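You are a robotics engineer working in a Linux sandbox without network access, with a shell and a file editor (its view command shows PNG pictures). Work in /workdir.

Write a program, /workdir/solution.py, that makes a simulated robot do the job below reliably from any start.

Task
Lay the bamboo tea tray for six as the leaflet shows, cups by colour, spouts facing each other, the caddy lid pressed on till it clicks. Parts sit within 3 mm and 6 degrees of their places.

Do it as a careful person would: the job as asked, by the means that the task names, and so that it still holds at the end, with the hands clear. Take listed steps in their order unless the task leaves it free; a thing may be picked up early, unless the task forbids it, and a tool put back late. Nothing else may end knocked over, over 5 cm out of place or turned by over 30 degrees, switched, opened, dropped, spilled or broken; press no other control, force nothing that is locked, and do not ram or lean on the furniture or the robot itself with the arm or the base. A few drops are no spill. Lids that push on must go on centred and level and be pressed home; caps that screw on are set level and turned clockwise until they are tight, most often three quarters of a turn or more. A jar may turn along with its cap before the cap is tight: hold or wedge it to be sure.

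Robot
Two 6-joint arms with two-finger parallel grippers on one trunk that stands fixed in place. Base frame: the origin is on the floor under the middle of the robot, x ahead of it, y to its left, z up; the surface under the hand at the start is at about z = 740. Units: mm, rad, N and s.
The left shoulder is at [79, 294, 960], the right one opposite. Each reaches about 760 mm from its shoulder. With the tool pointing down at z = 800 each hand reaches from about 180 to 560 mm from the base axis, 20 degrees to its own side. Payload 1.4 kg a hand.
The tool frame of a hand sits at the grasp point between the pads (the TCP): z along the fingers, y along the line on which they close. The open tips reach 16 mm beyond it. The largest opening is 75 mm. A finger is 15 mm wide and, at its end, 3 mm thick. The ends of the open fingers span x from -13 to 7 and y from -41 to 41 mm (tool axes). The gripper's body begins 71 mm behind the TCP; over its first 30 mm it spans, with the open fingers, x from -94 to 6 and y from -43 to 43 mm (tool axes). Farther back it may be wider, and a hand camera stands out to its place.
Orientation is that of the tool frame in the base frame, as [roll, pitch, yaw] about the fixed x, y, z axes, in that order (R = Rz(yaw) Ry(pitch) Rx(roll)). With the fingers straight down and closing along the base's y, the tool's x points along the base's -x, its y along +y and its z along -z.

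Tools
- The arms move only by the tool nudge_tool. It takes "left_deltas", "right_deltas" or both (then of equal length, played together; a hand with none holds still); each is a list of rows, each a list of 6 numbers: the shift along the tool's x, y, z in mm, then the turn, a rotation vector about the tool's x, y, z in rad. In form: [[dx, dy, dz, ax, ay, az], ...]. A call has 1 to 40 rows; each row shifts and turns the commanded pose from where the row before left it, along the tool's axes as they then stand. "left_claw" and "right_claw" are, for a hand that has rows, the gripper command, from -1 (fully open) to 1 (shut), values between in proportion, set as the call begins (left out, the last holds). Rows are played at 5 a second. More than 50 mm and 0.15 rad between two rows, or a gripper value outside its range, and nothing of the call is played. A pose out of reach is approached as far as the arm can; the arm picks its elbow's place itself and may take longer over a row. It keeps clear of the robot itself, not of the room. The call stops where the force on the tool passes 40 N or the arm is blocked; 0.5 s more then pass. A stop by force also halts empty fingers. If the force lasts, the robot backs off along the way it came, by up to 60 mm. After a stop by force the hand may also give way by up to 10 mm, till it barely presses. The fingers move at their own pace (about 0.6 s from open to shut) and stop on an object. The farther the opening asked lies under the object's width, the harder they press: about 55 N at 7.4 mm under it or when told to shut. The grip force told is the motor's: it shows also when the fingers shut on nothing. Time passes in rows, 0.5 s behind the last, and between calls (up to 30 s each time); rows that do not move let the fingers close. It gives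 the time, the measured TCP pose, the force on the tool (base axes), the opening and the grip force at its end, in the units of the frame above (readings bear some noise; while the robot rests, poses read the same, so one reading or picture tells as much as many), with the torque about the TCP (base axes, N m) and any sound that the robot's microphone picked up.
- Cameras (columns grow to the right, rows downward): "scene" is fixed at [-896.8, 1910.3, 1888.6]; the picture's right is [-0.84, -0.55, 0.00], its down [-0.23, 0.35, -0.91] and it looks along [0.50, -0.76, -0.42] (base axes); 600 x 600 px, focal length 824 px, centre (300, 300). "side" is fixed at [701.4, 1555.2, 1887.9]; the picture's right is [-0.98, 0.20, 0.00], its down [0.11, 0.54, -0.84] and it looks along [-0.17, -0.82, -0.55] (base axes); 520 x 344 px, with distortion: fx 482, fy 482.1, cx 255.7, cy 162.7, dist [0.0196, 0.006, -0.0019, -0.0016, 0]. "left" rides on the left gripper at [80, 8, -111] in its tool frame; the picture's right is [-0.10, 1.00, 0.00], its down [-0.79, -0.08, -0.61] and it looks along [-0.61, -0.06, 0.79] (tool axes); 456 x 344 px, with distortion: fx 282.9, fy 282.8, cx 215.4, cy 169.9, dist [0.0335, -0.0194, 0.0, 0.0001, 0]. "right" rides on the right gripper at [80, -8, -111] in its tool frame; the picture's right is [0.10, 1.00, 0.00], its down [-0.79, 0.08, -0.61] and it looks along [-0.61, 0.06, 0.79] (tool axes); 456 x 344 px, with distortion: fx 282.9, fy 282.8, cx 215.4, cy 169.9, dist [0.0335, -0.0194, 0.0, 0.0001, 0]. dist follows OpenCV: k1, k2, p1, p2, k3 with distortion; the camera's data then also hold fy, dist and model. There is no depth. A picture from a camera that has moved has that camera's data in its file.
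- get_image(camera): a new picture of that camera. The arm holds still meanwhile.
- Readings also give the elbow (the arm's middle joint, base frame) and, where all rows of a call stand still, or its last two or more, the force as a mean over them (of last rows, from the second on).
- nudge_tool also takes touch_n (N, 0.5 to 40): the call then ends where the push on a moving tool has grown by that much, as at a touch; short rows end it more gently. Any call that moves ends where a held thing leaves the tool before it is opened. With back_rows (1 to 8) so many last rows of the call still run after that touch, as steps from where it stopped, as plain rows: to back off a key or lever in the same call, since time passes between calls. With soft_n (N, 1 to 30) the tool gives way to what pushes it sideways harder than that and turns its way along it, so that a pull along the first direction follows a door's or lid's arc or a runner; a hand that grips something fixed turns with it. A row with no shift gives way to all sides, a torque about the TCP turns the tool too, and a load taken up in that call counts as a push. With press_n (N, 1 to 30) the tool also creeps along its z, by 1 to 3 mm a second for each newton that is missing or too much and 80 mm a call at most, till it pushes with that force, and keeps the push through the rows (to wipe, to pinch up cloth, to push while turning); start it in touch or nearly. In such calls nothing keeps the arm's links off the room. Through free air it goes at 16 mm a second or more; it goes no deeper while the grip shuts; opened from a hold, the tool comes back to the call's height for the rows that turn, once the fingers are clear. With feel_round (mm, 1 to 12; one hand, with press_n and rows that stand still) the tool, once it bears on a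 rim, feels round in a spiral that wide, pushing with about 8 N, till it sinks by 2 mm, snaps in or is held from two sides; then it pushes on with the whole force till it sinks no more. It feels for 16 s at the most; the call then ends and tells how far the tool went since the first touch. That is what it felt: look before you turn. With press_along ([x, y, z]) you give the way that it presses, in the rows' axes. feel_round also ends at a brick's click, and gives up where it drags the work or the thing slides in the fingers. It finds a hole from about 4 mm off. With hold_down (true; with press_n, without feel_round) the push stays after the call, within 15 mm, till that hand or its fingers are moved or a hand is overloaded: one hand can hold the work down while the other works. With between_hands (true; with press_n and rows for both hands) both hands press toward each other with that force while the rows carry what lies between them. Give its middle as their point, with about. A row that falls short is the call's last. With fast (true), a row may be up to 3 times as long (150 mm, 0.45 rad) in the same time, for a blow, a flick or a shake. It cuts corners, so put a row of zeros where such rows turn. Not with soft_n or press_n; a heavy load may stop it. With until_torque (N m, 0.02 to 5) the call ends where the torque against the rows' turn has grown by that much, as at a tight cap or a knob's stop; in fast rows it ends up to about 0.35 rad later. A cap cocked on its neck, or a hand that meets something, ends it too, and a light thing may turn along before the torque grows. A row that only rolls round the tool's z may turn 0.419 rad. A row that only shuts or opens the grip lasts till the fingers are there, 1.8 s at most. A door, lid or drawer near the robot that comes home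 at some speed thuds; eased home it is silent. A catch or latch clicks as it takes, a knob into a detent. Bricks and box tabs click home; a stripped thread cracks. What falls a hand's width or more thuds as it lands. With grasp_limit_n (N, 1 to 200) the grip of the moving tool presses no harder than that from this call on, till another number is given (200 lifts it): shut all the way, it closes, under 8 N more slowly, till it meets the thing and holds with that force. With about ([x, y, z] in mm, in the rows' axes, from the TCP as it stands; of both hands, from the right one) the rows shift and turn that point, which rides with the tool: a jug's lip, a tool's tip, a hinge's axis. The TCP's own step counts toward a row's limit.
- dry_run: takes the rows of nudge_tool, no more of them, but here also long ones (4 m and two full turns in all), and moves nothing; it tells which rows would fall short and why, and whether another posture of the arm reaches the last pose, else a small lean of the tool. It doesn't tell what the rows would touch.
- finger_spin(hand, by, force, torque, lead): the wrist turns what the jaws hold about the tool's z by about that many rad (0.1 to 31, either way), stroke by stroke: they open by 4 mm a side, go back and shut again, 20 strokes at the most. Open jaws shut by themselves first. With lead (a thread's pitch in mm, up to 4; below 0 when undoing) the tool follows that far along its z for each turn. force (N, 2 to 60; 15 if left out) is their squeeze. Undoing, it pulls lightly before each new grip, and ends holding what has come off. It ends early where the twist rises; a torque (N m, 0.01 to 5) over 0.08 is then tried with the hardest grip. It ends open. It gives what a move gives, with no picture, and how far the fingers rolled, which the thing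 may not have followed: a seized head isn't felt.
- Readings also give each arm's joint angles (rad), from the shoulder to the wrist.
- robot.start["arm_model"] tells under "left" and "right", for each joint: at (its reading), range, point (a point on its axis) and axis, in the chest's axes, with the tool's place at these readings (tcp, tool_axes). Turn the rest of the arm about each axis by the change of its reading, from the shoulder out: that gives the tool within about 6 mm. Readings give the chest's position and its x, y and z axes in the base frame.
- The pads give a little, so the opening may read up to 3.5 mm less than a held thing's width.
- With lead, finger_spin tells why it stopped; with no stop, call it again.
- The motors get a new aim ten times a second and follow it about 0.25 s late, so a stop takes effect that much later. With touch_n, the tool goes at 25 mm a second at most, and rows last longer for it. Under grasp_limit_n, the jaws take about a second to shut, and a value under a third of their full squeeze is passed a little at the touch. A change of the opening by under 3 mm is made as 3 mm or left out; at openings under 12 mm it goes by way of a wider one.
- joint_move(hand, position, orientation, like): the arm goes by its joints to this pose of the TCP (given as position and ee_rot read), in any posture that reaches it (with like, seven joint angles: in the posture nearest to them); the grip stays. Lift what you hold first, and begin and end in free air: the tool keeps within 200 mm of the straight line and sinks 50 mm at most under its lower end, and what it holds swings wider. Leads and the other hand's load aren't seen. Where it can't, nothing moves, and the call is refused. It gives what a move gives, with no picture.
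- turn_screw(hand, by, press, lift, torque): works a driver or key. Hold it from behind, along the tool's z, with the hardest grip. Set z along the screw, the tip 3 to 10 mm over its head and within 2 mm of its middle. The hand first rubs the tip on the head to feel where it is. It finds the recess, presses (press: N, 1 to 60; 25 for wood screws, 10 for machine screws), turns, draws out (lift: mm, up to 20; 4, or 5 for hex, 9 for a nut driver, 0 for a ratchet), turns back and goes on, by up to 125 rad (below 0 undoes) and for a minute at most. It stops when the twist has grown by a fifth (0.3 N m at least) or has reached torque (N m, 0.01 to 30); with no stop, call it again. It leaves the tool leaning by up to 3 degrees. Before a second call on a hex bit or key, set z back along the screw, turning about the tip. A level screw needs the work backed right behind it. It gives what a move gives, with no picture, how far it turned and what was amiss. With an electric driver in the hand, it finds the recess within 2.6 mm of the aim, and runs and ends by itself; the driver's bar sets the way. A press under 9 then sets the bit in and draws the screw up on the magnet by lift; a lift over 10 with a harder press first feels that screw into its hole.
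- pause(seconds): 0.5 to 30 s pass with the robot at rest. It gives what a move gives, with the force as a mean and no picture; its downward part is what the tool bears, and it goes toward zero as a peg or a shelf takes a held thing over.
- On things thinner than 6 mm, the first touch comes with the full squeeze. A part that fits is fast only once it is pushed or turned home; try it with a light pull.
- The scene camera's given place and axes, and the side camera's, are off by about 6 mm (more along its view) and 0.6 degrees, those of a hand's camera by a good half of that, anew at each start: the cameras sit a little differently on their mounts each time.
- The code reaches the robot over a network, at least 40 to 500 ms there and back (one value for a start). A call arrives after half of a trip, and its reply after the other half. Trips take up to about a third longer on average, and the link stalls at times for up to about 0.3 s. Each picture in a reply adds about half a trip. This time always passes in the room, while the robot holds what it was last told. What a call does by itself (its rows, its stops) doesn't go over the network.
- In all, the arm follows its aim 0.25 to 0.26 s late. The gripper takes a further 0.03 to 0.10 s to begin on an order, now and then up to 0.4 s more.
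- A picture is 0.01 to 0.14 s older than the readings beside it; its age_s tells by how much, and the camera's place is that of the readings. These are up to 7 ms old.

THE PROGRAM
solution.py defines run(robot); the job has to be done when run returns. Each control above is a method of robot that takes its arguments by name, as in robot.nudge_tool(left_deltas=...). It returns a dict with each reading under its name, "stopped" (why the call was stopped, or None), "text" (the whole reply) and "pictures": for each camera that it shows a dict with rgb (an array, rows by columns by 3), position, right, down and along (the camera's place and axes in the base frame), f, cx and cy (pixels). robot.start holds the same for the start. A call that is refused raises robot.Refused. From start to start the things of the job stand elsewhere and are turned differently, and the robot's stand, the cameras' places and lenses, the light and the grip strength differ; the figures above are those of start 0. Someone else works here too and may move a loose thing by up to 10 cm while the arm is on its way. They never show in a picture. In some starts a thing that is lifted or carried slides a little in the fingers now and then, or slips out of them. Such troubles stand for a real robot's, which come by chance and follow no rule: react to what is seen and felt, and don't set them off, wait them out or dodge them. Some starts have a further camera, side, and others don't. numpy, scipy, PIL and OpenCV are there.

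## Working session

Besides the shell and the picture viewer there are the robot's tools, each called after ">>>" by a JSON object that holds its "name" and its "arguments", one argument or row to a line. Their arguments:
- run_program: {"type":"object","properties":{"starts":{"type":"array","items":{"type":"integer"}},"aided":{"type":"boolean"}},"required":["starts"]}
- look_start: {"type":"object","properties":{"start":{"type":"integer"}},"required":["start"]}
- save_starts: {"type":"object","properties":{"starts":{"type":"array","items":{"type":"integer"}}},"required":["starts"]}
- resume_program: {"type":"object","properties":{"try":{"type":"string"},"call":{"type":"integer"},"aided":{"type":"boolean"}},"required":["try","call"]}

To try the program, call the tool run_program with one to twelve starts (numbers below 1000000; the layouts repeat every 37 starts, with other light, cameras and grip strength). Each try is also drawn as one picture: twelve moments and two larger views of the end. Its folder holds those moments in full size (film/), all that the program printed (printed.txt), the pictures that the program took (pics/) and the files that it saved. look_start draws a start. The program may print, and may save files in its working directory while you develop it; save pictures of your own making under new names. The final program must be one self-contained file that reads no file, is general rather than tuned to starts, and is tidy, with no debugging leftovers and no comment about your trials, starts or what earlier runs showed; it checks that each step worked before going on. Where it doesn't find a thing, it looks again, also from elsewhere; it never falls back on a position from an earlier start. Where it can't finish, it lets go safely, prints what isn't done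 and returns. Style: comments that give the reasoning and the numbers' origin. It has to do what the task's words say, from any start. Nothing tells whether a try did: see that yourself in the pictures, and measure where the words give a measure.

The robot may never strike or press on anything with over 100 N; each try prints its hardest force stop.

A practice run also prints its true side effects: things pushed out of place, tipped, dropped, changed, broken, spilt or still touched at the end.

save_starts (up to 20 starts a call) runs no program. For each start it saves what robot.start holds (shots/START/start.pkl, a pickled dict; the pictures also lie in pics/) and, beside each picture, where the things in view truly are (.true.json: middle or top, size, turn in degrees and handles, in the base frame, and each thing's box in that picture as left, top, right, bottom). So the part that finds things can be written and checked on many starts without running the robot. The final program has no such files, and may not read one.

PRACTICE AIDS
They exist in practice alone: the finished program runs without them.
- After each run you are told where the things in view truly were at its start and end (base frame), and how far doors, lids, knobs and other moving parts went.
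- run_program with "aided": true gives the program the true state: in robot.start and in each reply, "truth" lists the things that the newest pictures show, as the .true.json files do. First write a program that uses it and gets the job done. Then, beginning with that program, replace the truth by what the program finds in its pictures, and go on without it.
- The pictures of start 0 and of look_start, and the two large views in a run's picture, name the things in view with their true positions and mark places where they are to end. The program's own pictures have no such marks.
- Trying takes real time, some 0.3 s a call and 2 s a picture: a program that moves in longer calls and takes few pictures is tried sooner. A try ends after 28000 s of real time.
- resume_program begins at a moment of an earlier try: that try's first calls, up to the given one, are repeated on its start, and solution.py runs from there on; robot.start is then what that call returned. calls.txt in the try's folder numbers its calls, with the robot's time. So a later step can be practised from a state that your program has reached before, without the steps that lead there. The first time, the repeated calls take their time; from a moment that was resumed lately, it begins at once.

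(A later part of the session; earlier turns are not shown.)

```bash
cd /workdir && cat src/10_geometry.py src/20_arm.py
```

```text
import contextlib
import functools
import itertools
import math
from collections import namedtuple

import cv2
import numpy as np

# ---------------------------------------------------------------------------
# Geometry. Poses are 4x4 matrices in the base frame; units are mm and rad.
# ---------------------------------------------------------------------------

TABLE = 740.0
UP = np.array([0.0, 0.0, 1.0])


def rot(vector):
    return cv2.Rodrigues(np.asarray(vector, float))[0]


def turn_of(matrix):
    """Rotation vector of a rotation matrix (exact for small turns too)."""
    sine = 0.5 * np.array([matrix[2, 1] - matrix[1, 2], matrix[0, 2] - matrix[2, 0],
                           matrix[1, 0] - matrix[0, 1]])
    size = np.linalg.norm(sine)
    angle = math.atan2(size, 0.5 * (np.trace(matrix) - 1))
    if angle > 3.0:
        return cv2.Rodrigues(np.ascontiguousarray(matrix))[0].ravel()
    return sine * (angle / size if size > 1e-12 else 1.0)


def rpy(roll, pitch, yaw):
    return rot([0, 0, yaw]) @ rot([0, pitch, 0]) @ rot([roll, 0, 0])


def pose(place=(0, 0, 0), axes=None):
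    result = np.eye(4)
    result[:3, 3] = place
    if axes is not None:
        result[:3, :3] = axes
    return result


def upright(place, yaw=0.0):
    return pose(place, rot([0, 0, yaw]))


def inverse(a):
    return pose(-a[:3, 3] @ a[:3, :3], a[:3, :3].T)


def apply(a, points):
    return np.asarray(points, float) @ a[:3, :3].T + a[:3, 3]


def shifted(a, shift):
    return pose(a[:3, 3] + shift, a[:3, :3])


def about(point, turn):
    """A turn about a point."""
    return pose(point, rot(turn)) @ pose(-np.asarray(point))


def blend(a, b, share):
    turn = turn_of(a[:3, :3].T @ b[:3, :3])
    return pose(a[:3, 3] + share * (b[:3, 3] - a[:3, 3]), a[:3, :3] @ rot(share * turn))


def yaw_of(a):
    return math.atan2(a[1, 0], a[0, 0])


def lean_of(a):
    return math.acos(max(-1.0, min(1.0, a[2, 2])))


def wrap(angle):
    return (angle + math.pi) % (2 * math.pi) - math.pi


def flat_distance(a, b):
    return math.hypot(a[0, 3] - b[0, 3], a[1, 3] - b[1, 3])


def tool_pose(place, heading, tilt):
    """Fingers down, the camera looking along `heading`, tips tilted forward by `tilt`."""
    return pose(place, rpy(0, -tilt, heading) @ np.diag([-1.0, 1.0, -1.0]))


def heading_of(tool):
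    return math.atan2(-tool[0, 1], tool[1, 1])


def tilt_of(tool):
    heading = heading_of(tool)
    return math.atan2(tool[0, 2] * math.cos(heading) + tool[1, 2] * math.sin(heading), -tool[2, 2])


def circle(count):
    angles = np.arange(count) * 2 * math.pi / count
    return np.stack([np.cos(angles), np.sin(angles), 0 * angles], 1)


class Unknown:
    """A vector that is estimated from pictures, with its prior mean and spread."""

    def __init__(self, spread):
        self.spread = np.array(spread, float)
        self.value = np.zeros(len(spread))
        self.mean = np.zeros(len(spread))


class Trouble(Exception):
    """A step did not go as planned; the caller looks again and retries."""


# ---------------------------------------------------------------------------
# The arms. Joint vectors are (azimuth, shoulder, elbow, pitch, side, roll).
# ---------------------------------------------------------------------------

# Link lengths, from robot.start["arm_model"].
SHOULDER_OUT, UPPER_ARM, FOREARM, WRIST_LINK, FOREARM_KINK = 20.0, 264.0, 252.2, 74.0, 0.24
WRIST_IN_TOOL = np.array([-44.0, 0.0, -166.3])
# The joints' ranges, less a margin for their zero errors and for friction.
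JOINT_LOW = np.array([-2.0, -1.0, 0.58, -1.40, -1.30, -1.90])
JOINT_HIGH = np.array([2.0, 1.9, 2.90, 1.44, 1.30, 1.90])
# The azimuth has this much play to either side of its reading (seen in pictures).
BACKLASH = 0.0028
# How far a joint's command leads before friction lets it move, measured with
# slow steps to and fro. The shoulder's share grows with the load on it.
FRICTION = np.array([0.0040 + BACKLASH, 0.0155, 0.0080, 0.0065, 0.0065, 0.0065])
TURNING = 0.001  # a joint's lead changes sides while its goal turns back by twice this
# After this long a way in one direction a joint trails its command evenly; it then ends within 0.6 mm.
RUN_UP = np.array([0.009, 0.015, 0.009, 0.008, 0, 0])
# N mm for a radian between command and joint, from the force read while pressing on something firm.
STIFFNESS = np.array([80, 80, 80, 10, 10, 10]) * 1000.0
# What the readings leave out, as means and spreads over calibrations of both arms:
# six zero errors, the sag of shoulder, elbow and wrist, the base's shift and lean.
ERROR_MEAN = np.array([0, 0.008, -0.003, 0.016, 0.004, 0, 0.004, 0.035, 0.011, -0.008, -2.2, 0, -2.6, 0, -0.0145])
ERROR_SPREAD = [0.003, 0.007, 0.003, 0.035, 0.025, 0.045, 0.004, 0.018, 0.003, 0.003, 1, 1.5, 1.5, 0.003, 0.006]
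PLATFORM = np.array([172.0, 470.0, 840.0])  # front, half width and top of the plate that bears the arms
OPENING = 75.0
ORIGIN = np.zeros(3)


class Arm:
    """One arm: its kinematics, their calibration, and moves that allow for friction."""

    def __init__(self, robot, name):
        self.robot, self.name = robot, name
        self.sign = 1 if name == "left" else -1
        self.base = np.array([60.0, 300.0 * self.sign, 960.0])
        # The camera's place in the tool frame, as the robot reports it.
        self.told_mount = pose([80.4, 7.9 * self.sign, -110.75 - 0.85 * self.sign],
                               rpy(-0.6587, 0, math.pi / 2 + 0.0976 * self.sign))
        self.mount_error = Unknown([3.0, 2.5, 3.5, 0.004, 0.004, 0.004])
        self.joint_error = Unknown(ERROR_SPREAD)
        self.local_error = np.zeros(9)  # what the latest picture added to these: six joint errors and a shift
        self.park = tool_pose([270, 370 * self.sign, 960], 0, 0.1)  # out of the other arm's way, clear of the wall
        self.holds = None
        self.table_colour = None  # as this hand's camera renders it
        self.clicked = False  # a catch was heard during one of its moves
        self.take_reading(robot.start, None)
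        self.told_eye = apply(inverse(self.reading), robot.start["pictures"][name]["position"])
        self.start_afresh()

    def forward(self, q):
        azimuth, shoulder, elbow, pitch, side, roll = q
        upper = math.pi / 2 - shoulder
        fore = upper - elbow + FOREARM_KINK
        tilt = math.pi - shoulder - elbow - pitch
        out = (SHOULDER_OUT + UPPER_ARM * math.cos(upper) + FOREARM * math.cos(fore)
               + WRIST_LINK * math.sin(tilt))
        up = UPPER_ARM * math.sin(upper) + FOREARM * math.sin(fore) - WRIST_LINK * math.cos(tilt)
        axes = (rot([0, 0, azimuth]) @ rot([0, -tilt, 0]) @ rot([side, 0, 0])
                @ rot([0, 0, -roll])) * [-1, 1, -1]
        wrist = self.base + [out * math.cos(azimuth), out * math.sin(azimuth), up]
        return pose(wrist - axes @ WRIST_IN_TOOL, axes)

    def joints(self, tool):
        """Inverse kinematics; beyond the reach the elbow comes out straight."""
        x, y, z = tool[:3, 3] + tool[:3, :3] @ WRIST_IN_TOOL - self.base
        azimuth = math.atan2(y, x)
        cos, sin = math.cos(azimuth), math.sin(azimuth)
        (bx, by, bz), (fx, fy, fz) = tool[:3, 0], tool[:3, 2]
        side = math.asin(max(-1.0, min(1.0, fy * cos - fx * sin)))
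        tilt = math.atan2(fx * cos + fy * sin, -fz)
        out = math.hypot(x, y) - WRIST_LINK * math.sin(tilt) - SHOULDER_OUT
        up = z + WRIST_LINK * math.cos(tilt)
        bend = math.acos(max(-1.0, min(1.0, (out * out + up * up - UPPER_ARM ** 2 - FOREARM ** 2)
                                       / (2 * UPPER_ARM * FOREARM))))
        shoulder = math.pi / 2 - math.atan2(up, out) - math.atan2(
            FOREARM * math.sin(bend), UPPER_ARM + FOREARM * math.cos(bend))
        elbow = bend + FOREARM_KINK
        ahead = -(bx * cos + by * sin) * math.cos(tilt) - bz * math.sin(tilt)
        roll = math.atan2((by * cos - bx * sin) / max(math.cos(side), 1e-6), ahead)
        return np.array([azimuth, shoulder, elbow, math.pi - tilt - shoulder - elbow, side, roll])

    def reaches(self, tool, margin=0.0):
        q = self.joints(inverse(self.footing()) @ tool)
        return bool(np.all(q > JOINT_LOW + margin) and np.all(q < JOINT_HIGH - margin))

    def error_at(self, q):
        """True joint angles minus read ones: zero errors, and sag in step with the weight's lever."""
        error = ERROR_MEAN + self.joint_error.value
        fore = math.sin(q[1] + q[2] - FOREARM_KINK)
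        hand = math.sin(q[1] + q[2] + q[3])
        loads = [math.sin(q[1]) + 0.6 * fore + 0.2 * hand - 1.0, fore + 0.3 * hand - 1.0,
                 hand - 0.3, math.sin(q[4])]
        return error[:6] + np.concatenate([[-0.3 * error[4]], error[6:10] * loads, [0]])

    def footing(self):
        """The error of the arm's base. The wrist's zero errors hardly move the tips of
        a hand in its usual posture: each comes with a shift that makes up for it."""
        error = ERROR_MEAN + self.joint_error.value
        lean = rot([error[13], error[14], 0])
        shift = error[10:13] + [229 * error[3], -43 * error[4] - 25 * error[5], 0]
        return pose(self.base + shift - lean @ self.base, lean)

    def mount(self):
        error = self.mount_error.value
        return pose(self.told_mount[:3, 3] + error[:3], rot(error[3:]) @ self.told_mount[:3, :3])

    def tool_at(self, q, local_error=None):
        error = self.local_error if local_error is None else local_error
        return shifted(self.footing() @ self.forward(q + self.error_at(q) + error[:6]), error[6:])

    def tool(self):
        """Where the tool truly is, as far as is known."""
        return self.tool_at(self.q)

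    def reading_for(self, tool):
        true = self.joints(inverse(self.footing()) @ shifted(tool, -self.local_error[6:])) - self.local_error[:6]
        return true - self.error_at(true - self.error_at(true))

    def take_reading(self, reply, came_from):
        """Note a reply; within its play the azimuth stays toward where it `came_from`."""
        self.reading = pose(reply[self.name + "_position"], rpy(*reply[self.name + "_ee_rot"]))
        self.q = self.joints(self.reading)
        if came_from is not None:
            self.q[0] += np.clip(came_from - self.q[0], -BACKLASH, BACKLASH)
        self.width = reply[self.name + "_width"]
        self.force = np.array(reply[self.name + "_wrist_force"])

    def start_afresh(self):
        """The robot's commanded pose can't be read; at the start and after a stop it lies near the arm."""
        self.goal = self.trail = self.q  # the readings that the command is to bring about, and a little behind them
        self.command = self.forward(self.q)

    def lead(self, goal):
        """How far each joint's command has to lead this goal, toward the side to which it last turned."""
        self.trail = np.clip(self.trail, goal - TURNING, goal + TURNING)
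        load = [1, 0.6 + 0.7 * math.sin(max(goal[1], 0.0)), 1, 1, 1, 1]
        return FRICTION * load * (goal - self.trail) / TURNING

    def play(self, commands, **options):
        """Send commanded joint vectors as rows; False if the robot stopped early."""
        rows, azimuth = [], self.q[0]
        for command in commands:
            # Drawn along on a longer leash than the true one, this ends on the side the joint came from.
            azimuth = np.clip(azimuth, command[0] - 0.012, command[0] + 0.012)
            start, goal = self.command, self.forward(command)
            step = inverse(start) @ goal
            parts = 1 + int(max(np.linalg.norm(step[:3, 3]) / 49, np.linalg.norm(turn_of(step[:3, :3])) / 0.147))
            for between in [blend(start, goal, (i + 1) / parts) for i in range(parts - 1)] + [goal]:
                step, self.command = inverse(self.command) @ between, between
                rows.append([*step[:3, 3].tolist(), *turn_of(step[:3, :3]).tolist()])
        return all(self.send(rows[first:first + 40], azimuth, **options) for first in range(0, len(rows), 40))

    def send(self, rows, came_from, claw=None, **options):
        if claw is not None:
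            options[self.name + "_claw"] = claw
        try:
            reply = self.robot.nudge_tool(**{self.name + "_deltas": rows}, **options)
        except self.robot.Refused:
            self.start_afresh()
            return False
        self.take_reading(reply, came_from)
        self.clicked |= "snap" in reply["text"] or "click" in reply["text"]
        completed = not reply["stopped"] and "out of reach" not in reply["text"]
        if not completed:
            self.start_afresh()
        return completed

    def follow(self, goals, **options):
        """Move through these joint readings, one row each; False if the robot stopped early."""
        self.goal = goals[-1]
        return self.play([goal + self.lead(goal) for goal in goals], **options)

    def learn(self, point, hopped=False):
        """After a free move, put what the arm has missed its goal by down to the command.

        Up to 2.5 mm of a miss is the scatter of joints that stick and slip. A hop
        repeats a third of that the next time, and three quarters across the arm."""
        reached, meant = self.forward(self.q), self.forward(self.goal)
        miss, turn = apply(reached, point) - apply(meant, point), turn_of(meant[:3, :3].T @ reached[:3, :3])
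        if not hopped and np.linalg.norm(turn) > 0.015:  # less is within the wrist's friction
            self.command = self.command @ about(point, 0.7 * turn)
        shares = np.maximum(1 - 2.5 / max(np.linalg.norm(miss), 2.5), hopped * np.array([0.35, 0.75, 0.35]))
        axes = rot(self.q[0] * UP)
        self.command = shifted(self.command, axes @ (shares * (miss @ axes)))

    def steer(self, goals, **options):
        """Follow these goals through free air."""
        completed = self.follow(goals, **options)
        if completed:
            self.learn(self.foot())
        return completed

    def foot(self):
        """The middle of the held part's underside in the tool frame, or else the TCP."""
        return self.holds.pose(np.eye(4))[:3, 3] if self.holds else ORIGIN

    def aim(self):
        """Where the tool is meant to be."""
        return self.tool_at(self.goal)

    def line(self, start, goal, pace):
        """Joint readings for a straight move, at most `pace` mm a row."""
        turn = np.linalg.norm(turn_of(start[:3, :3].T @ goal[:3, :3]))
        length = max(np.linalg.norm(goal[:3, 3] - start[:3, 3]), 320 * turn)
        return [self.reading_for(blend(start, goal, share)) for share in paced(length, pace)]

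    def glide(self, goal, pace=40.0, **options):
        return self.steer(self.line(self.aim(), goal, pace), **options)

    def bringing(self, point, place):
        """The readings that bring a point of the tool frame to a place, with side and roll left as they are.

        Joints that rest add no scatter of their own, so this is the way to make fine moves."""
        ways = np.array([[1, 0, 0, 0, 0, 0], [0, 1, 0, -1, 0, 0], [0, 0, 1, -1, 0, 0]])
        q = self.goal
        for _ in range(4):
            here, *moved = [apply(self.tool_at(q + 1e-4 * way), point) for way in (0, *ways)]
            step = np.linalg.solve((moved - here).T / 1e-4, place - here)
            q = np.clip(q + step @ ways, JOINT_LOW - 0.1, JOINT_HIGH + 0.05)
        if np.linalg.norm(apply(self.tool_at(q), point) - place) > 1:
            raise Trouble("a place is out of the " + self.name + " arm's reach")
        return q

    def hop(self, point, place):
        """Bring a point of the tool frame down to a place from about 10 mm above it.

        Joints that would hardly turn on that way stick where they happen to be. Taken back by
        a run-up first, they come in from the same side each time and follow small corrections."""
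        goal = self.bringing(point, place)
        way = goal - self.bringing(point, place + 10 * UP)
        start = goal - np.where(way > 0.001, 1, -1) * np.maximum(np.abs(way), RUN_UP)
        distance = np.linalg.norm(apply(self.tool_at(start), point) - apply(self.aim(), point))
        goals = [self.goal + share * (start - self.goal) for share in paced(distance, 14) + [1]]
        self.trail = np.concatenate([self.trail[:4], goal[4:]])  # side and roll rest best without a lead
        completed = self.follow(goals + [start + share * (goal - start) for share in (0.25, 0.5, 0.7, 0.85, 0.95, 1)])
        if completed:
            self.learn(point, hopped=True)
        return completed

    def step(self, point, rise):
        """Move a point of the tool frame straight up or down by a few mm, where it may be in touch."""
        goal = self.bringing(point, apply(self.aim(), point) + rise * UP)
        return self.follow([self.goal + share * (goal - self.goal) for share in paced(abs(rise), 1.5 + abs(rise) / 5)])

    def push(self, point, force):
        """Press straight down with a point of the tool frame that already touches.

        Each joint's command leads by its share of the load over its stiffness. A command
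        that only went down would push sideways too, as the wrist is far the softest."""
        heights = np.array([apply(self.forward(self.goal + 1e-4 * way), point)[2] for way in (0, *np.eye(6))])
        command = self.goal - force * (heights[1:] - heights[0]) / 1e-4 / STIFFNESS
        return self.play([command, command])

    def grip(self, width, **options):
        """Set the fingers' opening with the arm's command at rest."""
        self.send([[0.0] * 6], self.q[0], claw_for(width), **options)


def paced(length, pace):
    """Shares of a way at the end of each row.

    The soft arm swings with a period of 0.5 to 0.8 s. It hardly overshoots if speed is gained and lost over that time."""
    rows = 1 + int(length / pace)
    easing = [0.2, 0.3, 0.3, 0.2] if length / rows > 5 else [1]
    return list(np.cumsum(np.convolve(np.ones(rows) / rows, easing)))


def claw_for(width):
    return float(np.clip(1 - 2 * width / OPENING, -1, 1))
```

```bash
cd /workdir && cat src/30_shapes.py src/35_parts.py
```

```text
# ---------------------------------------------------------------------------
# Shapes. Each tells which of its edges an eye can see (points and directions,
# in its own frame) and which points it hides from that eye.
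# ---------------------------------------------------------------------------

def strokes(corners, spacing):
    """Points and directions along a polyline."""
    points, directions = [], []
    for a, b in zip(corners, corners[1:]):
        length = np.linalg.norm(b - a)
        count = max(1, round(length / spacing))
        points.append(a + (np.arange(count)[:, None] + 0.5) / count * (b - a))
        directions.append(np.tile((b - a) / length, (count, 1)))
    return np.vstack(points), np.vstack(directions)


class Turned:
    """A body of revolution, with tubes for a spout or a handle.

    The profile lists (radius, height) from the middle of the bottom, up the
    outside and down the inside. `marks` are its corners that show as lines
    even against the body itself. A tube lists (x, height, radius)."""

    signed = False

    def __init__(self, profile, marks=(), tubes=()):
        self.profile, self.marks = np.array(profile, float), list(marks)
        self.tubes = [np.array(tube, float) for tube in tubes]
        step = np.diff(self.profile, axis=0)
        self.normals = step[:, ::-1] * [1, -1] / np.linalg.norm(step, axis=1)[:, None]
        self.radius, self.height = self.profile.max(0)
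        self.extent = max([self.radius] + [(abs(t[:, 0]) + t[:, 2]).max() for t in self.tubes])
        self.middle = UP * self.height / 2
        self.ball = math.hypot(self.extent, self.height / 2)
        beads = [strokes(tube, 4.0)[0] for tube in self.tubes]
        self.beads = np.vstack(beads) if beads else np.zeros((0, 3))
        # For keeping clear: rings (x, radius, height) that make up the top, the underside and the whole outside.
        r, z = self.profile.T
        wider = r[:, None] < r
        self.tops = np.array([(0, r[i], z[i]) for i in range(len(r)) if not (wider[i] & (z >= z[i] - 1)).any()]
                             + [(x, radius, height + radius) for x, height, radius in self.beads[::2]])
        self.undersides = np.array([(0, r[i], z[i]) for i in range(len(r)) if not (wider[i] & (z <= z[i])).any()]
                                   + [(x, radius, height - radius) for x, height, radius in self.beads[::2]])
        self.outside = self.profile[1:z.argmax() + 1]
        self.rings = np.array([(0, *ring) for ring in np.vstack([self.outside, strokes(self.outside, 12.0)[0]])]
                              + [(x, radius, height) for x, height, radius in self.beads[::2]])

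    @functools.cache
    def plain(self):
        """The body without its tubes."""
        return Turned(self.profile, self.marks)

    def columns(self, there):
        """Upright cylinders (x, y, top, radius) round the body in this pose."""
        lean = lean_of(there)
        x, radius, height = (self.tops if lean < 0.15 else self.rings).T
        middles = apply(there, np.column_stack([x, 0 * x, height]))
        return np.column_stack([middles + np.outer(radius * math.sin(lean), UP), radius])

    def balls(self, there):
        """Spheres (x, y, z, radius) whose lowest points lie on the body's underside in this pose."""
        lean = lean_of(there)
        x, radius, height = (self.undersides if lean < 0.15 else self.rings).T
        middles = apply(there, np.column_stack([x, 0 * x, height]))
        return np.column_stack([middles + np.outer(radius * (1 - math.sin(lean)), UP), radius])

    def lowest(self, there):
        balls = self.balls(there)
        return (balls[:, 2] - balls[:, 3]).min()

    def crossings(self, points, eye):
        """Where the lines from points (0) to the eye (1) cross the body; nan where they don't."""
        way = eye - points
        r0, z0 = self.profile[:-1].T
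        dr, dz = np.diff(self.profile, axis=0).T
        dz = np.where(np.abs(dz) < 0.02, 0.02, dz)  # a flat face is taken as a very blunt cone
        there = r0 + (points[:, 2:] - z0) * dr / dz
        growth = way[:, 2:] * dr / dz
        a = (way[:, :2] ** 2).sum(1)[:, None] - growth ** 2
        b = (way[:, :2] * points[:, :2]).sum(1)[:, None] - there * growth
        c = (points[:, :2] ** 2).sum(1)[:, None] - there ** 2
        with np.errstate(invalid="ignore", divide="ignore"):
            root = np.sqrt(b * b - a * c)
            roots = np.stack([(root - b) / a, (-root - b) / a])
            share = (points[:, 2:] + roots * way[:, 2:] - z0) / dz
            return np.hstack(np.where((share >= 0) & (share <= 1), roots, np.nan))

    def hides(self, points, eye):
        hidden = (np.abs(self.crossings(points, eye) - 0.5) < 0.5).any(1)
        if self.tubes:
            way = eye - points
            way /= np.linalg.norm(way, axis=1)[:, None]
            to_bead = self.beads[:, [0, 0, 1]] * [1, 0, 1] - points[:, None]
            along = np.maximum((to_bead * way[:, None]).sum(2), 0)
            hidden |= ((to_bead ** 2).sum(2) - along ** 2 < (0.9 * self.beads[:, 2]) ** 2).any(1)
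        return hidden

    def edges(self, eye, spacing):
        (r, z), (nr, nz) = self.profile.T, self.normals.T
        out, bearing = max(math.hypot(eye[0], eye[1]), 1e-6), math.atan2(eye[1], eye[0])
        lift = nz * (eye[2] - z[:-1]) - nr * r[:-1]  # a face is seen where nr * out * cos + lift > 0
        points, directions, outward, marked = [], [], [], []
        for i in range(1, len(r) - 1):
            ring = circle(max(10, int(2 * math.pi * r[i] / spacing)))
            seen = np.outer(ring[:, :2] @ eye[:2], nr[i - 1:i + 1]) + lift[i - 1:i + 1] > 0
            ring = ring[seen.any(1) if i in self.marks else seen[:, 0] != seen[:, 1]]
            normal = self.normals[i - 1] + self.normals[i]
            normal /= np.linalg.norm(normal)
            points.append(ring * r[i] + UP * z[i])
            directions.append(ring[:, [1, 0, 2]] * [-1, 1, 0])
            outward.append(ring * normal[0] + UP * normal[1])
            marked += [i in self.marks] * len(ring)
        for i in np.flatnonzero(np.abs(lift) < np.abs(nr) * out):
            half = math.acos(-lift[i] / (nr[i] * out))
            for angle in (bearing - half, bearing + half):
                spoke = np.array([math.cos(angle), math.sin(angle), 0])
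                line, along = strokes(self.profile[i:i + 2] @ [spoke, UP], spacing)
                points.append(line)
                directions.append(along)
                outward.append(np.tile(spoke * nr[i] + UP * nz[i], (len(line), 1)))
                marked += [False] * len(line)
        for tube in self.tubes:
            line, along = strokes(tube, spacing)
            middle, along = line[:, [0, 0, 1]] * [1, 0, 1], along[:, [0, 0, 1]] * [1, 0, 1]
            across = np.cross(along, eye - middle)
            across /= np.linalg.norm(across, axis=1)[:, None]
            for side in (across, -across):
                points.append(middle + side * line[:, 2:])
                directions.append(along)
                outward.append(side)
                marked += [False] * len(line)
        points, directions = np.vstack(points), np.vstack(directions)
        clear = points + 0.15 * np.vstack(outward)
        keep = ~self.hides(clear, eye) & (np.array(marked) | np.isnan(self.crossings(clear, eye)).all(1))
        return points[keep], directions[keep]


class Tray:
    """The tray; x runs to the leaflet's right and y to its far side.

    Its edges are signed: the brighter side lies to the left of their direction."""

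    signed = True
    HALF = np.array([150.0, 138.0])
    RIM_WIDTH, RIM, DECK, FLOOR, SKIRT = 6.1, 24.9, 22.0, 16.2, 17.7
    # (x, y, radius) of the recesses: pot, pitcher, caddy, then the stands' middle and near row.
    RECESSES = np.array([(-84, 82, 22.45), (30, 82, 19.45), (115, 102, 22.45),
                         (-92, -15, 18.45), (0, -15, 18.45), (92, -15, 18.45),
                         (-92, -97, 18.45), (0, -97, 18.45), (92, -97, 18.45)])
    HOLDER = (118.0, 44.0)
    middle, ball = UP * 12, 205.0

    def hides(self, points, eye):
        share = (self.RIM - points[:, 2:]) / (eye[2] - points[:, 2:])
        through = (points + share * (eye - points))[:, :2]
        return (points[:, 2] < self.FLOOR - 4) & (np.abs(through) < self.HALF).all(1)

    def edges(self, eye, spacing):
        pieces = []
        for normal in circle(4).round():
            along = np.cross(normal, UP)
            half, length = np.abs(normal[:2]) @ self.HALF, np.abs(along[:2]) @ self.HALF - 12
            # Of the dark rim's two walls the one turned to the eye shows its lower end.
            outer = normal * half + UP * (self.SKIRT if eye @ normal > half else self.RIM)
            inner = normal * (half - self.RIM_WIDTH) + UP * (
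                self.DECK if eye @ normal < half - self.RIM_WIDTH else self.RIM)
            pieces.append(strokes([outer - length * along, outer + length * along], 2 * spacing))
            pieces.append(strokes([inner + length * along, inner - length * along], 2 * spacing))
        for x, y, radius in self.RECESSES:
            ring = circle(max(12, int(2 * math.pi * radius / spacing)))
            view = eye - [x, y, self.DECK]
            facing = ring @ view / np.linalg.norm(view)
            # The far wall is a dark crescent; the floor is brighter than the deck.
            for part, height, way in ((ring[facing < -0.3], self.DECK, 1), (ring[facing < -0.3], self.FLOOR, -1),
                                      (ring[facing > 0.05], self.DECK, -1)):
                pieces.append((part * radius + [x, y, height], way * np.cross(part, UP)))
        return np.vstack([p for p, _ in pieces]), np.vstack([d for _, d in pieces])


class Fingers:
    """The black fingers as the hand's camera sees them, measured in its pictures.

    Rows are (x, y, z) in the tool frame, y counted from a finger's inner face."""

    signed = True
    BACK = np.array([(5.91, 2.87, 14), (5.81, 4.16, 7), (6.02, 5.3, 0), (5.07, 6.88, -6),
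                     (7.78, 8.66, -20), (6.05, 17.08, -35), (6.71, 20.06, -44), (6, 24, -59)])
    FRONT = np.array([(-10.44, 0, 10), (-17.73, 0, 2), (-23.41, 0, -7), (-35.64, 1.19, -18),
                      (-45.68, 1.73, -30), (-60.46, 3.51, -42), (-94, 0, -58)])
    TIP = np.array([(5, 0, 16.6), (5, 2.4, 16.6)])

    def __init__(self, width):
        self.width = width

    def placed(self, points, side):
        return (points + [0, self.width / 2, 0]) * [1, side, 1]

    def edges(self, eye, spacing):
        pieces = []
        for side in (1, -1):
            pieces.append(strokes(self.placed(self.BACK[:-1], side)[::side], 4.0))
            pieces.append(strokes(self.placed(self.TIP, side)[::side], 1.0))
            if self.width > 30:
                pieces.append(strokes(self.placed(self.FRONT[:-1], side)[::-side], 4.0))
        return np.vstack([p for p, _ in pieces]), np.vstack([d for _, d in pieces])

    def balls(self):
        """Spheres (x, y, z, radius) that cover both fingers."""
        balls = []
        for z in (15, 10, 3, -6, -17, -30, -44, -58):
            thickness = np.interp(-z, -self.BACK[:, 2], self.BACK[:, 1])
            front, radius = np.interp(-z, [-16, *-self.FRONT[:, 2]], [-5, *self.FRONT[:, 0]]), thickness / 2
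            count = 2 + int((6 - front) / max(8, thickness))
            for share in np.linspace(0, 1, count):
                size = max(1.5, radius * (1 - 0.6 * share))  # the fingers thin out toward their front edge
                balls += [(6 - size + share * (front - 6 + 2 * size), side * (self.width / 2 + size), z, size)
                          for side in (1, -1)]
        # Each finger is mounted on a plate as long as the gripper's body.
        balls += [(x, side * (self.width / 2 + 15), -64, 12) for x in range(-84, 0, 16) for side in (1, -1)]
        return np.array(balls)

    def slabs(self):
        """Convex slices that together fill both fingers."""
        levels = [np.vstack([self.TIP, (-4, 0, 15)])]
        for x, y, z in self.BACK[1:]:
            front = np.interp(-z, -self.FRONT[:, 2], self.FRONT[:, 0])
            levels.append(np.array([(x, y, z), (x, 0, z), (front, 0, z)]))
        return [self.placed(np.vstack(pair), side) for pair in zip(levels, levels[1:]) for side in (1, -1)]


# ---------------------------------------------------------------------------
# The tea set. Its sizes were fitted to its edges in close pictures from all sides.
# ---------------------------------------------------------------------------

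TEAPOT = Turned([(0, 0), (20.2, 0), (20.4, 5), (24.6, 9.2), (28.8, 17.1), (29.4, 28), (29.8, 40.9), (28.6, 52.8),
                 (25, 61.9), (20.7, 61.3), (21, 54), (25, 35), (20, 10), (0, 8)], marks=[9],
                tubes=[[(-28.1, 49.7, 3.5), (-44.6, 52.4, 3.5), (-51.1, 49.5, 3.5), (-54, 42.9, 3.4),
                        (-53.8, 32.1, 3.3), (-49.7, 26, 3.4), (-44.1, 24, 3.4), (-29.1, 21.5, 3.4)],
                       [(30, 28.8, 6), (42.9, 38.1, 5), (49.8, 55.3, 3.5)]])
INFUSER = Turned([(0, 0), (18.7, 0), (19.5, 42), (24.4, 42.6), (24.5, 44.3), (18.5, 44.3), (18, 1), (0, 1)],
                 marks=[4, 5])
TEAPOT_LID = Turned([(0, 0), (15.8, 0), (15.9, 7.4), (24.9, 7.4), (24.9, 9.8), (17.1, 14), (4.5, 17.1), (4.5, 20.1),
                     (7.4, 22.1), (7.3, 28.1), (5, 30.7), (0, 31.1)])
PITCHER = Turned([(0, 0), (17.5, 0), (17.5, 6.1), (24.7, 9.8), (26.8, 16.3), (26.8, 38), (27.1, 58), (24, 58),
                  (24, 18), (0, 10)], marks=[7],
                 tubes=[[(-25, 48.8, 2.7), (-38.8, 49.9, 2.8), (-45.4, 46.6, 2.8), (-46.1, 35.9, 3.1),
                         (-44.6, 27.2, 3.1), (-38.2, 23.1, 2.7), (-26, 22.2, 2.7)],
                        [(25.9, 40.1, 3.9), (38.8, 55.4, 3.2)]])
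STRAINER = Turned([(0, 0), (15.9, 0), (20.8, 4), (22.7, 9), (28.1, 9), (28.4, 18.3), (27.4, 18.3), (27.4, 10.1),
                   (21.5, 10.1), (19.5, 4.1), (15, 1.1), (0, 1)], marks=[5])
CADDY = Turned([(0, 0), (21, 0), (21.8, 33.5), (21.7, 45.7), (21.7, 54), (19.2, 54), (19.1, 63.8), (18.4, 63.8),
                (18.4, 2), (0, 2)], marks=[2, 3, 7])
CADDY_LID = Turned([(0, 0), (22.7, 0), (23, 13.1), (20.9, 14.5), (0, 14.5)])
BRUSH = Turned([(0, 0), (7.7, 0), (7.7, 42.7), (8.1, 43), (8.1, 49.4), (7.6, 49.7), (10.6, 70.8), (7.7, 80.6),
                (3.4, 84.4), (0, 85.9)], marks=[3, 4])
BRUSH_STAND = Turned([(0, 0), (23.8, 0), (23.8, 4.3), (13.7, 4.3), (13.8, 21.2), (9.7, 21.2), (9.7, 5), (0, 5)])
HOLDER = Turned([(0, 0), (12.45, 0), (12.45, 15.3), (8.55, 15.3), (8.55, 0.5), (0, 0.5)], marks=[3])
STAND = Turned([(0, 0), (17, 0), (17, 7), (28, 7.2), (28, 15.15), (27.3, 16), (15.6, 16), (13.9, 14.6), (13.9, 11.2),
                (0, 11.2)], marks=[4, 7, 8])
CUP = Turned([(0, 0), (11.6, 0), (12.4, 7.4), (17.8, 11.2), (22.5, 14), (23.5, 32.1), (25, 35.6), (23.4, 36.9),
              (22.3, 36), (21, 16), (14, 11), (0, 10)])

# Colours against the table's, as logarithms: red over green, blue over green, brightness.
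# Means and spreads over pictures in different light.
COLOURS = {
    "table": ((0.0, 0.0, -0.05), (0.025, 0.04, 0.3)),
    "bamboo": ((0.08, -0.15, -0.1), (0.035, 0.07, 0.3)),
    "walnut": ((0.08, 0.06, -0.75), (0.05, 0.065, 0.25)),
    "clay": ((0.26, 0.04, -0.6), (0.07, 0.06, 0.45)),
    "grey": ((-0.14, 0.18, -0.2), (0.03, 0.05, 0.45)),
    "green": ((-0.43, -0.02, -0.5), (0.12, 0.08, 0.35)),
    "blue": ((-0.32, 0.55, -0.66), (0.14, 0.15, 0.35)),
    "red": ((0.72, 0.0, -0.9), (0.17, 0.1, 0.4)),
    "gold": ((0.08, -0.53, -0.35), (0.07, 0.13, 0.35)),
}

# discs: level cuts (height, radius) through the part that show its colour from any side.
# tips, width: how high above its foot the fingertips go, and how wide it is in the grip.
Kind = namedtuple("Kind", "shape colour count discs tips width")
KINDS = {
    "teapot": Kind(TEAPOT, "clay", 1, [(12, 26), (58, 25)], 28, 59.5),
    "infuser": Kind(INFUSER, "grey", 1, [(44, 24)], 38, 49),
    "teapot lid": Kind(TEAPOT_LID, "clay", 1, [(11, 25)], 19.5, 14.5),
    "pitcher": Kind(PITCHER, "grey", 1, [(12, 25), (57, 25)], 38, 54),
    "strainer": Kind(STRAINER, "grey", 1, [(15, 28)], 9.5, 56.5),
    "caddy": Kind(CADDY, "red", 1, [(2, 21), (63, 19)], 36, 43.5),
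    "caddy lid": Kind(CADDY_LID, "gold", 1, [(8, 22)], 3.5, 45.5),
    "brush": Kind(BRUSH, "walnut", 1, [(21, 9)], 34, 18),
    "brush stand": Kind(BRUSH_STAND, "walnut", 1, [(4, 23)], 8, 27.5),
    "stand": Kind(STAND, "walnut", 6, [(13, 28)], 8.2, 56),
    "green cup": Kind(CUP, "green", 2, [(14, 21), (35, 24)], 24, 50),
    "white cup": Kind(CUP, "grey", 2, [(14, 21), (35, 24)], 24, 50),
    "blue cup": Kind(CUP, "blue", 2, [(14, 21), (35, 24)], 24, 50),
}
```

```bash
cd /workdir && cat src/40_seeing.py src/50_calibrating.py
```

```text
# ---------------------------------------------------------------------------
# Seeing: poses and the arms' errors are fitted to the edges in the pictures.
# ---------------------------------------------------------------------------

def small(error):
    return pose(error[:3], rot(error[3:]))


class Thing:
    """Something with a shape and a pose.

    `rest` is counted from the tool while a `hand` holds it, from the `tray` while it rides on that."""

    def __init__(self, name, shape, rest=None, spread=(1,) * 6, hand=None, tray=None):
        self.name, self.shape, self.hand, self.tray = name, shape, hand, tray
        self.doubted = False  # a picture did not show it where it was
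        self.false_alarms = 0
        self.put(rest, spread)

    def put(self, rest, spread):
        self.rest, self.error = rest, Unknown(spread)

    def pose(self, tool=None):
        own = self.rest @ small(self.error.value)
        if self.hand:
            return (self.hand.tool() if tool is None else tool) @ own
        return self.tray.pose() @ own if self.tray else own

    def move(self, there, spread, hand=None, tray=None):
        """Note that it is at this pose of the base frame, and with what it moves from now on."""
        self.hand, self.tray = hand, tray
        self.put(inverse(hand.tool() if hand else tray.pose() if tray else np.eye(4)) @ there, spread)


class Picture:
    """A hand camera's picture, with the joint readings at which it was taken."""

    BODY_ROW = 255  # from this row on the gripper's body is in the way
    # What the calibration leaves unexplained: errors of the joints, and a shift.
    SLACK = np.array([0.0025, 0.0015, 0.0015, 0.002, 0.003, 0.003, 0.1, 0.1, 0.1])

    def __init__(self, arm, data):
        self.arm, self.rgb = arm, data["rgb"]
        self.smooth = cv2.GaussianBlur(self.rgb.astype(np.float32), (0, 0), 0.7)
        self.focal, self.centre = np.array([data["f"], data["fy"]]), np.array([data["cx"], data["cy"]])
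        self.distortion = data["dist"][:2]
        self.q = arm.q
        self.slack = Unknown(self.SLACK)
        self.fingers = Thing("fingers", Fingers(arm.width), np.eye(4), hand=arm)
        self.mask()

    def tool(self):
        return self.arm.tool_at(self.q, self.slack.value)

    def camera(self):
        return self.tool() @ self.arm.mount()

    def project(self, points):
        """Pixels of points given in the camera's frame."""
        flat = points[..., :2] / np.maximum(points[..., 2:], 1.0)
        square = np.minimum((flat * flat).sum(-1, keepdims=True), 1.5)
        return flat * (1 + square * (self.distortion[0] + square * self.distortion[1])) * self.focal + self.centre

    def mask(self):
        """Mark the pixels that show the room rather than the hand, the robot's platform or the picture's border."""
        self.free = np.zeros(self.rgb.shape[:2], np.uint8)
        self.free[3:self.BODY_ROW, 3:-3] = 1
        rows, columns = np.indices(self.free.shape)
        # The platform lies on one side of the plane through the eye and its front edge.
        camera = self.camera()
        x, y, z = np.cross(PLATFORM - camera[:3, 3], [0, 1, 0]) @ camera[:3, :3]
        self.free[x * (columns - self.centre[0]) / self.focal[0] + y * (rows - self.centre[1]) / self.focal[1] + z < 0] = 0
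        for slab in self.fingers.shape.slabs():
            pixels = self.project(apply(inverse(self.arm.mount()), slab))
            cv2.fillConvexPoly(self.free, cv2.convexHull(pixels.round().astype(np.int32)), 0)
        self.free = cv2.erode(self.free, np.ones((5, 5), np.uint8))

    def shows(self, pixels):
        rows, columns = self.free.shape
        at = np.clip(np.rint(pixels), 0, [columns - 1, rows - 1]).astype(int)
        return self.free[at[..., 1], at[..., 0]] > 0

    def colours(self, pixels, image=None):
        pixels = pixels.astype(np.float32)
        return cv2.remap(self.smooth if image is None else image, pixels[..., 0], pixels[..., 1],
                         cv2.INTER_CUBIC, borderMode=cv2.BORDER_REPLICATE)

    def from_above(self, xs, ys, height):
        """The pixels of a level grid at this height, where it is in view, and how far away."""
        view = inverse(self.camera()).astype(np.float32)
        seen = (xs[:, None, None] * view[:3, 0] + ys[None, :, None] * view[:3, 1]
                + np.float32(height) * view[:3, 2] + view[:3, 3])
        pixels = self.project(seen)
        return pixels, self.shows(pixels) & (seen[..., 2] > 30), np.linalg.norm(seen, axis=2)

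    def tints(self):
        """For each colour in COLOURS, how likely each pixel is of it."""
        light = np.log(cv2.pyrDown(self.rgb).astype(np.float32) + 12) - self.arm.table_colour
        shade = np.stack([light[..., 0] - light[..., 1], light[..., 2] - light[..., 1], light.mean(2)], -1)
        odds = {name: (1 + (((shade - np.float32(mean)) / np.float32(spread)) ** 2).sum(2) / 6) ** -4.5
                / math.prod(spread) for name, (mean, spread) in COLOURS.items()}
        total = sum(odds.values()) + 1.0  # one more share stands for any other colour
        return {name: share / total for name, share in odds.items()}

    def tint(self, colour, pixels):
        return self.colours(pixels.reshape(-1, pixels.shape[-2], 2) / 2, self.tints[colour]).reshape(pixels.shape[:-1])

    def unhidden(self, points, others, tool):
        """Which of these points (camera frame) have none of the other things in front of them."""
        view = inverse(tool @ self.arm.mount())
        clear = np.ones(len(points), bool)
        lengths = np.linalg.norm(points, axis=1)
        for other in others:
            there = view @ other.pose(tool if other.hand is self.arm else None)
            middle = apply(there, other.shape.middle)
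            along = np.minimum(points @ middle / lengths, lengths)
            near = clear & (middle @ middle - along * (2 * points @ middle / lengths - along) < other.shape.ball ** 2)
            if near.any():
                back = inverse(there)
                clear[near] = ~other.shape.hides(apply(back, points[near]), back[:3, 3])
        return clear

    def outline(self, thing, scene=()):
        """The thing's visible edge points in its own frame, their pixels and the edges' normals there."""
        tool = self.tool()
        there = inverse(tool @ self.arm.mount()) @ thing.pose(tool)
        eye = inverse(there)[:3, 3]
        if thing is not self.fingers:
            x, y, z = apply(there, thing.shape.middle)
            if z < -thing.shape.ball or max(abs(x) - 0.87 * z, -y - 0.61 * z, y - 0.33 * z) > 1.4 * thing.shape.ball:
                return np.zeros((0, 3)), np.zeros((0, 2)), np.zeros((0, 2))
        points, directions = thing.shape.edges(eye, max(2.0, np.linalg.norm(eye) / 80))
        seen = apply(there, points)
        pixels = self.project(seen)
        along = self.project(seen + 0.5 * directions @ there[:3, :3].T) - pixels
        normals = along[:, ::-1] * [1, -1] / (np.linalg.norm(along, axis=1)[:, None] + 1e-9)
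        keep = seen[:, 2] > 30
        if thing is not self.fingers:
            keep &= self.shows(pixels)
            keep[keep] = self.unhidden(seen[keep], [other for other in scene if other is not thing], tool)
        return points[keep], pixels[keep], normals[keep]

    def edges_near(self, pixels, normals, reach, signed):
        """Offset along each normal to the best edge within `reach` pixels, and its contrast."""
        pitch = 0.5 if reach < 8 else 1.0
        steps = np.arange(-reach - 2, reach + 2.01, pitch)
        spots = pixels[:, None] + steps[:, None] * normals[:, None]
        beside = 1.2 * normals[:, None, ::-1] * [1, -1]
        colours = (self.colours(spots - beside) + self.colours(spots) + self.colours(spots + beside)) / 3
        slope = (colours[:, 2:] - colours[:, :-2]) / (2 * pitch)
        light = slope.mean(2)
        # Changes of hue count more than those of brightness, which shadows cause too.
        strength = light if signed else np.sqrt(light ** 2 + 3 * ((slope - light[..., None]) ** 2).mean(2))
        level = colours[:, 1:-1].mean(2) + 25
        steps, rows = steps[1:-1], np.arange(len(pixels))
        inner = strength[:, 1:-1]
        peaks = (inner >= strength[:, 2:]) & (inner > strength[:, :-2]) & (inner > 0)
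        merit = np.sqrt(np.abs(inner) / level[:, 1:-1]) * np.exp(-0.7 * (steps[1:-1] / reach) ** 2) * peaks
        best = merit.argmax(1) + 1
        before, top, after = strength[rows, best - 1], strength[rows, best], strength[rows, best + 1]
        offsets = steps[best] + pitch * np.clip(0.5 * (before - after) / (before - 2 * top + after - 1e-9), -1, 1)
        return offsets, np.where(peaks.any(1), top / level[rows, best], 0.0)

    def match(self, thing, scene, reach):
        """Edge points of a thing with their offsets from the picture's edges and their weights."""
        points, pixels, normals = self.outline(thing, scene)
        if not len(points):
            return points, normals, np.zeros(0), np.zeros(0)
        offsets, contrast = self.edges_near(pixels, normals, reach, thing.shape.signed)
        weights = contrast ** 2 / (contrast ** 2 + 0.03 ** 2)  # the table's grain stays under 0.03
        if thing is not self.fingers:
            weights *= self.shows(pixels + offsets[:, None] * normals)
        return points, normals, offsets, weights

    def bears_out(self, thing, scene):
        """The pixels of the thing's outline, and for each a share from 0 to 1 of an edge right on it."""
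        points, _, offsets, weights = self.match(thing, scene, 2.5)
        pixels = self.project(apply(inverse(self.camera()) @ thing.pose(self.tool()), points))
        return pixels, weights * np.exp(-0.5 * (offsets / 0.9) ** 2)

    def camera_motions(self, unknowns):
        """How the camera moves, in its own frame, for each component of these unknowns."""
        back, motions = inverse(self.camera()), {}
        for unknown in (self.arm.mount_error, self.arm.joint_error, self.slack):
            if unknown in unknowns:
                columns = []
                for i, value in enumerate(unknown.value):
                    unknown.value[i] = value + 1e-5
                    step = back @ self.camera()
                    unknown.value[i] = value
                    columns.append(np.concatenate([step[:3, 3], turn_of(step[:3, :3])]) / 1e-5)
                motions[unknown] = np.array(columns).T
        return motions


def fit(pictures, things, unknowns, reaches, scene=(), fingers=False):
    """Adjust the unknowns until the things' edges lie on those in the pictures.

    One robust Gauss-Newton step is made for each search reach (pixels).
    Returns each unknown's standard deviations."""
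    ends = np.cumsum([len(unknown.value) for unknown in unknowns])
    slots = {unknown: slice(end - len(unknown.value), end) for unknown, end in zip(unknowns, ends)}
    for reach in reaches:
        scale = max(0.5, reach / 4)
        stiffness = np.concatenate([unknown.spread for unknown in unknowns]) ** -2.0
        normal = np.diag(stiffness)
        pull = stiffness * np.concatenate([unknown.mean - unknown.value for unknown in unknowns])
        for picture in pictures:
            tool, motions = picture.tool(), None
            view = inverse(tool @ picture.arm.mount())
            for thing in list(things) + [picture.fingers] * fingers:
                points, normals, offsets, weights = picture.match(thing, scene, reach)
                if len(points) < 4:
                    continue
                motions = picture.camera_motions(slots) if motions is None else motions
                seen = apply(view @ thing.pose(tool), points)
                slope = normals * picture.focal / seen[:, 2:]
                slope = np.column_stack([slope, -(slope * seen[:, :2]).sum(1) / seen[:, 2]])
                by_camera = -np.hstack([slope, np.cross(seen, slope)])
                blocks = {unknown: by_camera @ motion for unknown, motion in motions.items()
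                          if thing.hand is None or unknown is picture.arm.mount_error}
                for moved in (thing, thing.tray):
                    if moved and moved.error in slots:
                        there = view @ moved.pose(tool)
                        along = slope @ there[:3, :3]
                        turned = np.cross(apply(inverse(there), seen), along)
                        blocks[moved.error] = np.hstack([along @ rot(moved.error.value[3:]).T, turned])
                weights = weights / (1 + (offsets / scale) ** 2) ** 2 / (1.5 * scale) ** 2
                for one, a in blocks.items():
                    pull[slots[one]] += a.T @ (weights * offsets)
                    for other, b in blocks.items():
                        normal[slots[one], slots[other]] += (a.T * weights) @ b
        step = np.linalg.solve(normal, pull)
        for unknown in unknowns:
            unknown.value += step[slots[unknown]]
    deviations = np.sqrt(np.diag(np.linalg.inv(normal)))
    return {unknown: deviations[slots[unknown]] for unknown in unknowns}


def support(pictures, thing, scene=()):
    """How many of the thing's edge points have an edge on them, and how many are in view."""
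    borne = [picture.bears_out(thing, scene)[1] for picture in pictures]
    return sum(shares.sum() for shares in borne), sum(len(shares) for shares in borne)


# ---------------------------------------------------------------------------
# Calibrating: the fingers tell how a camera sits, the tray what the joints read wrong.
# ---------------------------------------------------------------------------

COARSE = (16, 12, 9, 6, 4, 3)  # search reaches in pixels, step by step
FINE = (4, 3, 2, 2)
TRAY_SPREAD = (60, 60, 0.1, 0.0005, 0.0005, 0.2)


def merit(found, total):
    """Evidence for a fit: edges that are there count for it, missing ones against it."""
    return found - 0.35 * total


def calibrate_mount(arm, pictures):
    """Fit the camera's place to the fingers' outline, from several first guesses."""
    error, trials = arm.mount_error, []
    for guess in np.vstack([np.zeros(6), 5 * np.eye(6)[:3], -5 * np.eye(6)[:3]]):
        error.value = guess
        fit(pictures[::3], [], [error], COARSE, fingers=True)
        trials.append((sum(support([picture], picture.fingers)[0] for picture in pictures[::3]), error.value))
    error.value = max(trials, key=lambda trial: trial[0])[1]
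    fit(pictures, [], [error], FINE, fingers=True)
    for picture in pictures:
        picture.mask()


def tray_guesses(picture, count=2):
    """Rough poses of the tray: rectangles of thin dark lines in the picture as seen from above."""
    pitch, size = 5.0, 93
    xs, ys = np.arange(-50, 950, pitch, np.float32), np.arange(-560, 560, pitch, np.float32)
    light = np.log(picture.smooth.mean(2) + 15)
    light[picture.free == 0] = 0
    lines = np.minimum(cv2.morphologyEx(light, cv2.MORPH_BLACKHAT, np.ones((15, 15))), 0.5)
    pixels, visible, distance = picture.from_above(xs, ys, TABLE + Tray.RIM)
    lines = picture.colours(pixels, cv2.GaussianBlur(lines, (0, 0), 1.5))
    lines = cv2.GaussianBlur(lines * (visible & (distance < 650)), (0, 0), 1.2)
    corners = np.array([(1, 1, 0), (1, -1, 0), (-1, -1, 0), (-1, 1, 0)]) * [*Tray.HALF - 3, 0] / pitch
    peaks = []
    for yaw in np.arange(0, math.pi, math.pi / 48):
        for scale in (0.9, 1.0, 1.1):  # an uncalibrated arm misjudges its height by a tenth
            template = np.zeros((size, size), np.float32)
            for grown, value in ((0.86, -0.5), (1.14, -0.5), (1.0, 1.0)):
                outline = (corners * scale * grown @ rot([0, 0, yaw]).T)[:, 1::-1] + size // 2
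                cv2.polylines(template, [outline.round().astype(np.int32)], True, value)
            _, score, _, (column, row) = cv2.minMaxLoc(cv2.matchTemplate(lines, template, cv2.TM_CCORR))
            peaks.append((score, upright([xs[row + size // 2], ys[column + size // 2], TABLE], yaw)))
    guesses = []
    for _, guess in sorted(peaks, key=lambda peak: -peak[0]):
        if len(guesses) < count and all(flat_distance(guess, other) > 25
                                        or abs(wrap(4 * (yaw_of(guess) - yaw_of(other)))) > 0.5 for other in guesses):
            guesses.append(guess)
    # Only the recesses tell which side is which.
    return [guess @ upright([0, 0, 0], quarter * math.pi / 2) for guess in guesses for quarter in range(4)]


def calibrate_joints(arm, pictures):
    """Find the tray with this arm alone and fit its joints' errors; returns the tray as it sees it."""
    tray, error, trials = Thing("tray", Tray()), arm.joint_error, []
    for picture in pictures:
        error.value = np.zeros(len(ERROR_MEAN))
        for guess in tray_guesses(picture):
            error.value = np.zeros(len(ERROR_MEAN))
            tray.put(guess, TRAY_SPREAD)
            fit([picture], [tray], [tray.error, error], (24, 20) + COARSE)
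            trials.append((merit(*support([picture], tray)), picture, tray.pose(), error.value))
    outcomes = []
    for _, first, guess, error.value in sorted(trials, key=lambda trial: -trial[0])[:3]:
        tray.put(guess, TRAY_SPREAD)
        used = [first]
        for picture in sorted(pictures, key=lambda picture: np.abs(picture.q - first.q).sum())[1:]:
            if join(picture, tray):
                used.append(picture)
                fit(used, [tray], [tray.error, error] + [one.slack for one in used], FINE)
        outcomes.append((merit(*support(used, tray)), tray.pose(), error.value.copy(),
                         [picture.slack.value for picture in pictures], len(used)))
        for picture in pictures:
            picture.slack.value = np.zeros(9)
    score, found, error.value, slacks, count = max(outcomes, key=lambda outcome: outcome[0])
    for picture, slack in zip(pictures, slacks):
        picture.slack.value = slack
    return found if count >= 2 and score > 60 else None


def join(picture, tray):
    """Pull one more picture onto the tray, from several first guesses; True if it fits."""
    if len(picture.outline(tray)[0]) < 60:
        return False
    slack, narrow, trials = picture.slack, picture.slack.spread, []
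    slack.spread = 5 * narrow
    for guess in np.vstack([np.zeros(9), 0.04 * np.eye(9)[[0, 2, 3, 5]], -0.04 * np.eye(9)[[0, 2, 3, 5]]]):
        slack.value = guess
        fit([picture], [tray], [slack], (24,) + COARSE)
        found, total = support([picture], tray)
        trials.append((merit(found, total), slack.value))
        if found > 0.55 * total > 30:
            break
    score, best = max(trials, key=lambda trial: trial[0])
    slack.spread, slack.value = narrow, best if score > 5 else np.zeros(9)
    return score > 5


def calibrate_colour(arm, pictures, tray):
    """Take the table's colour round the tray as this camera's reference."""
    xs, ys = np.arange(260, 620, 6, np.float32), np.arange(-400, 400, 6, np.float32) + np.float32(tray.pose()[1, 3])
    grid = np.stack(np.meshgrid(xs, ys, [TABLE], indexing="ij"), -1)[:, :, 0]
    beside = (np.abs(apply(inverse(tray.pose()), grid)[..., :2]) > Tray.HALF + 20).any(2)
    samples = []
    for picture in pictures:
        pixels, visible, distance = picture.from_above(xs, ys, TABLE)
        samples.append(picture.colours(pixels)[visible & beside & (distance < 550)])
    arm.table_colour = np.log(np.median(np.vstack(samples), axis=0) + 12)
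```

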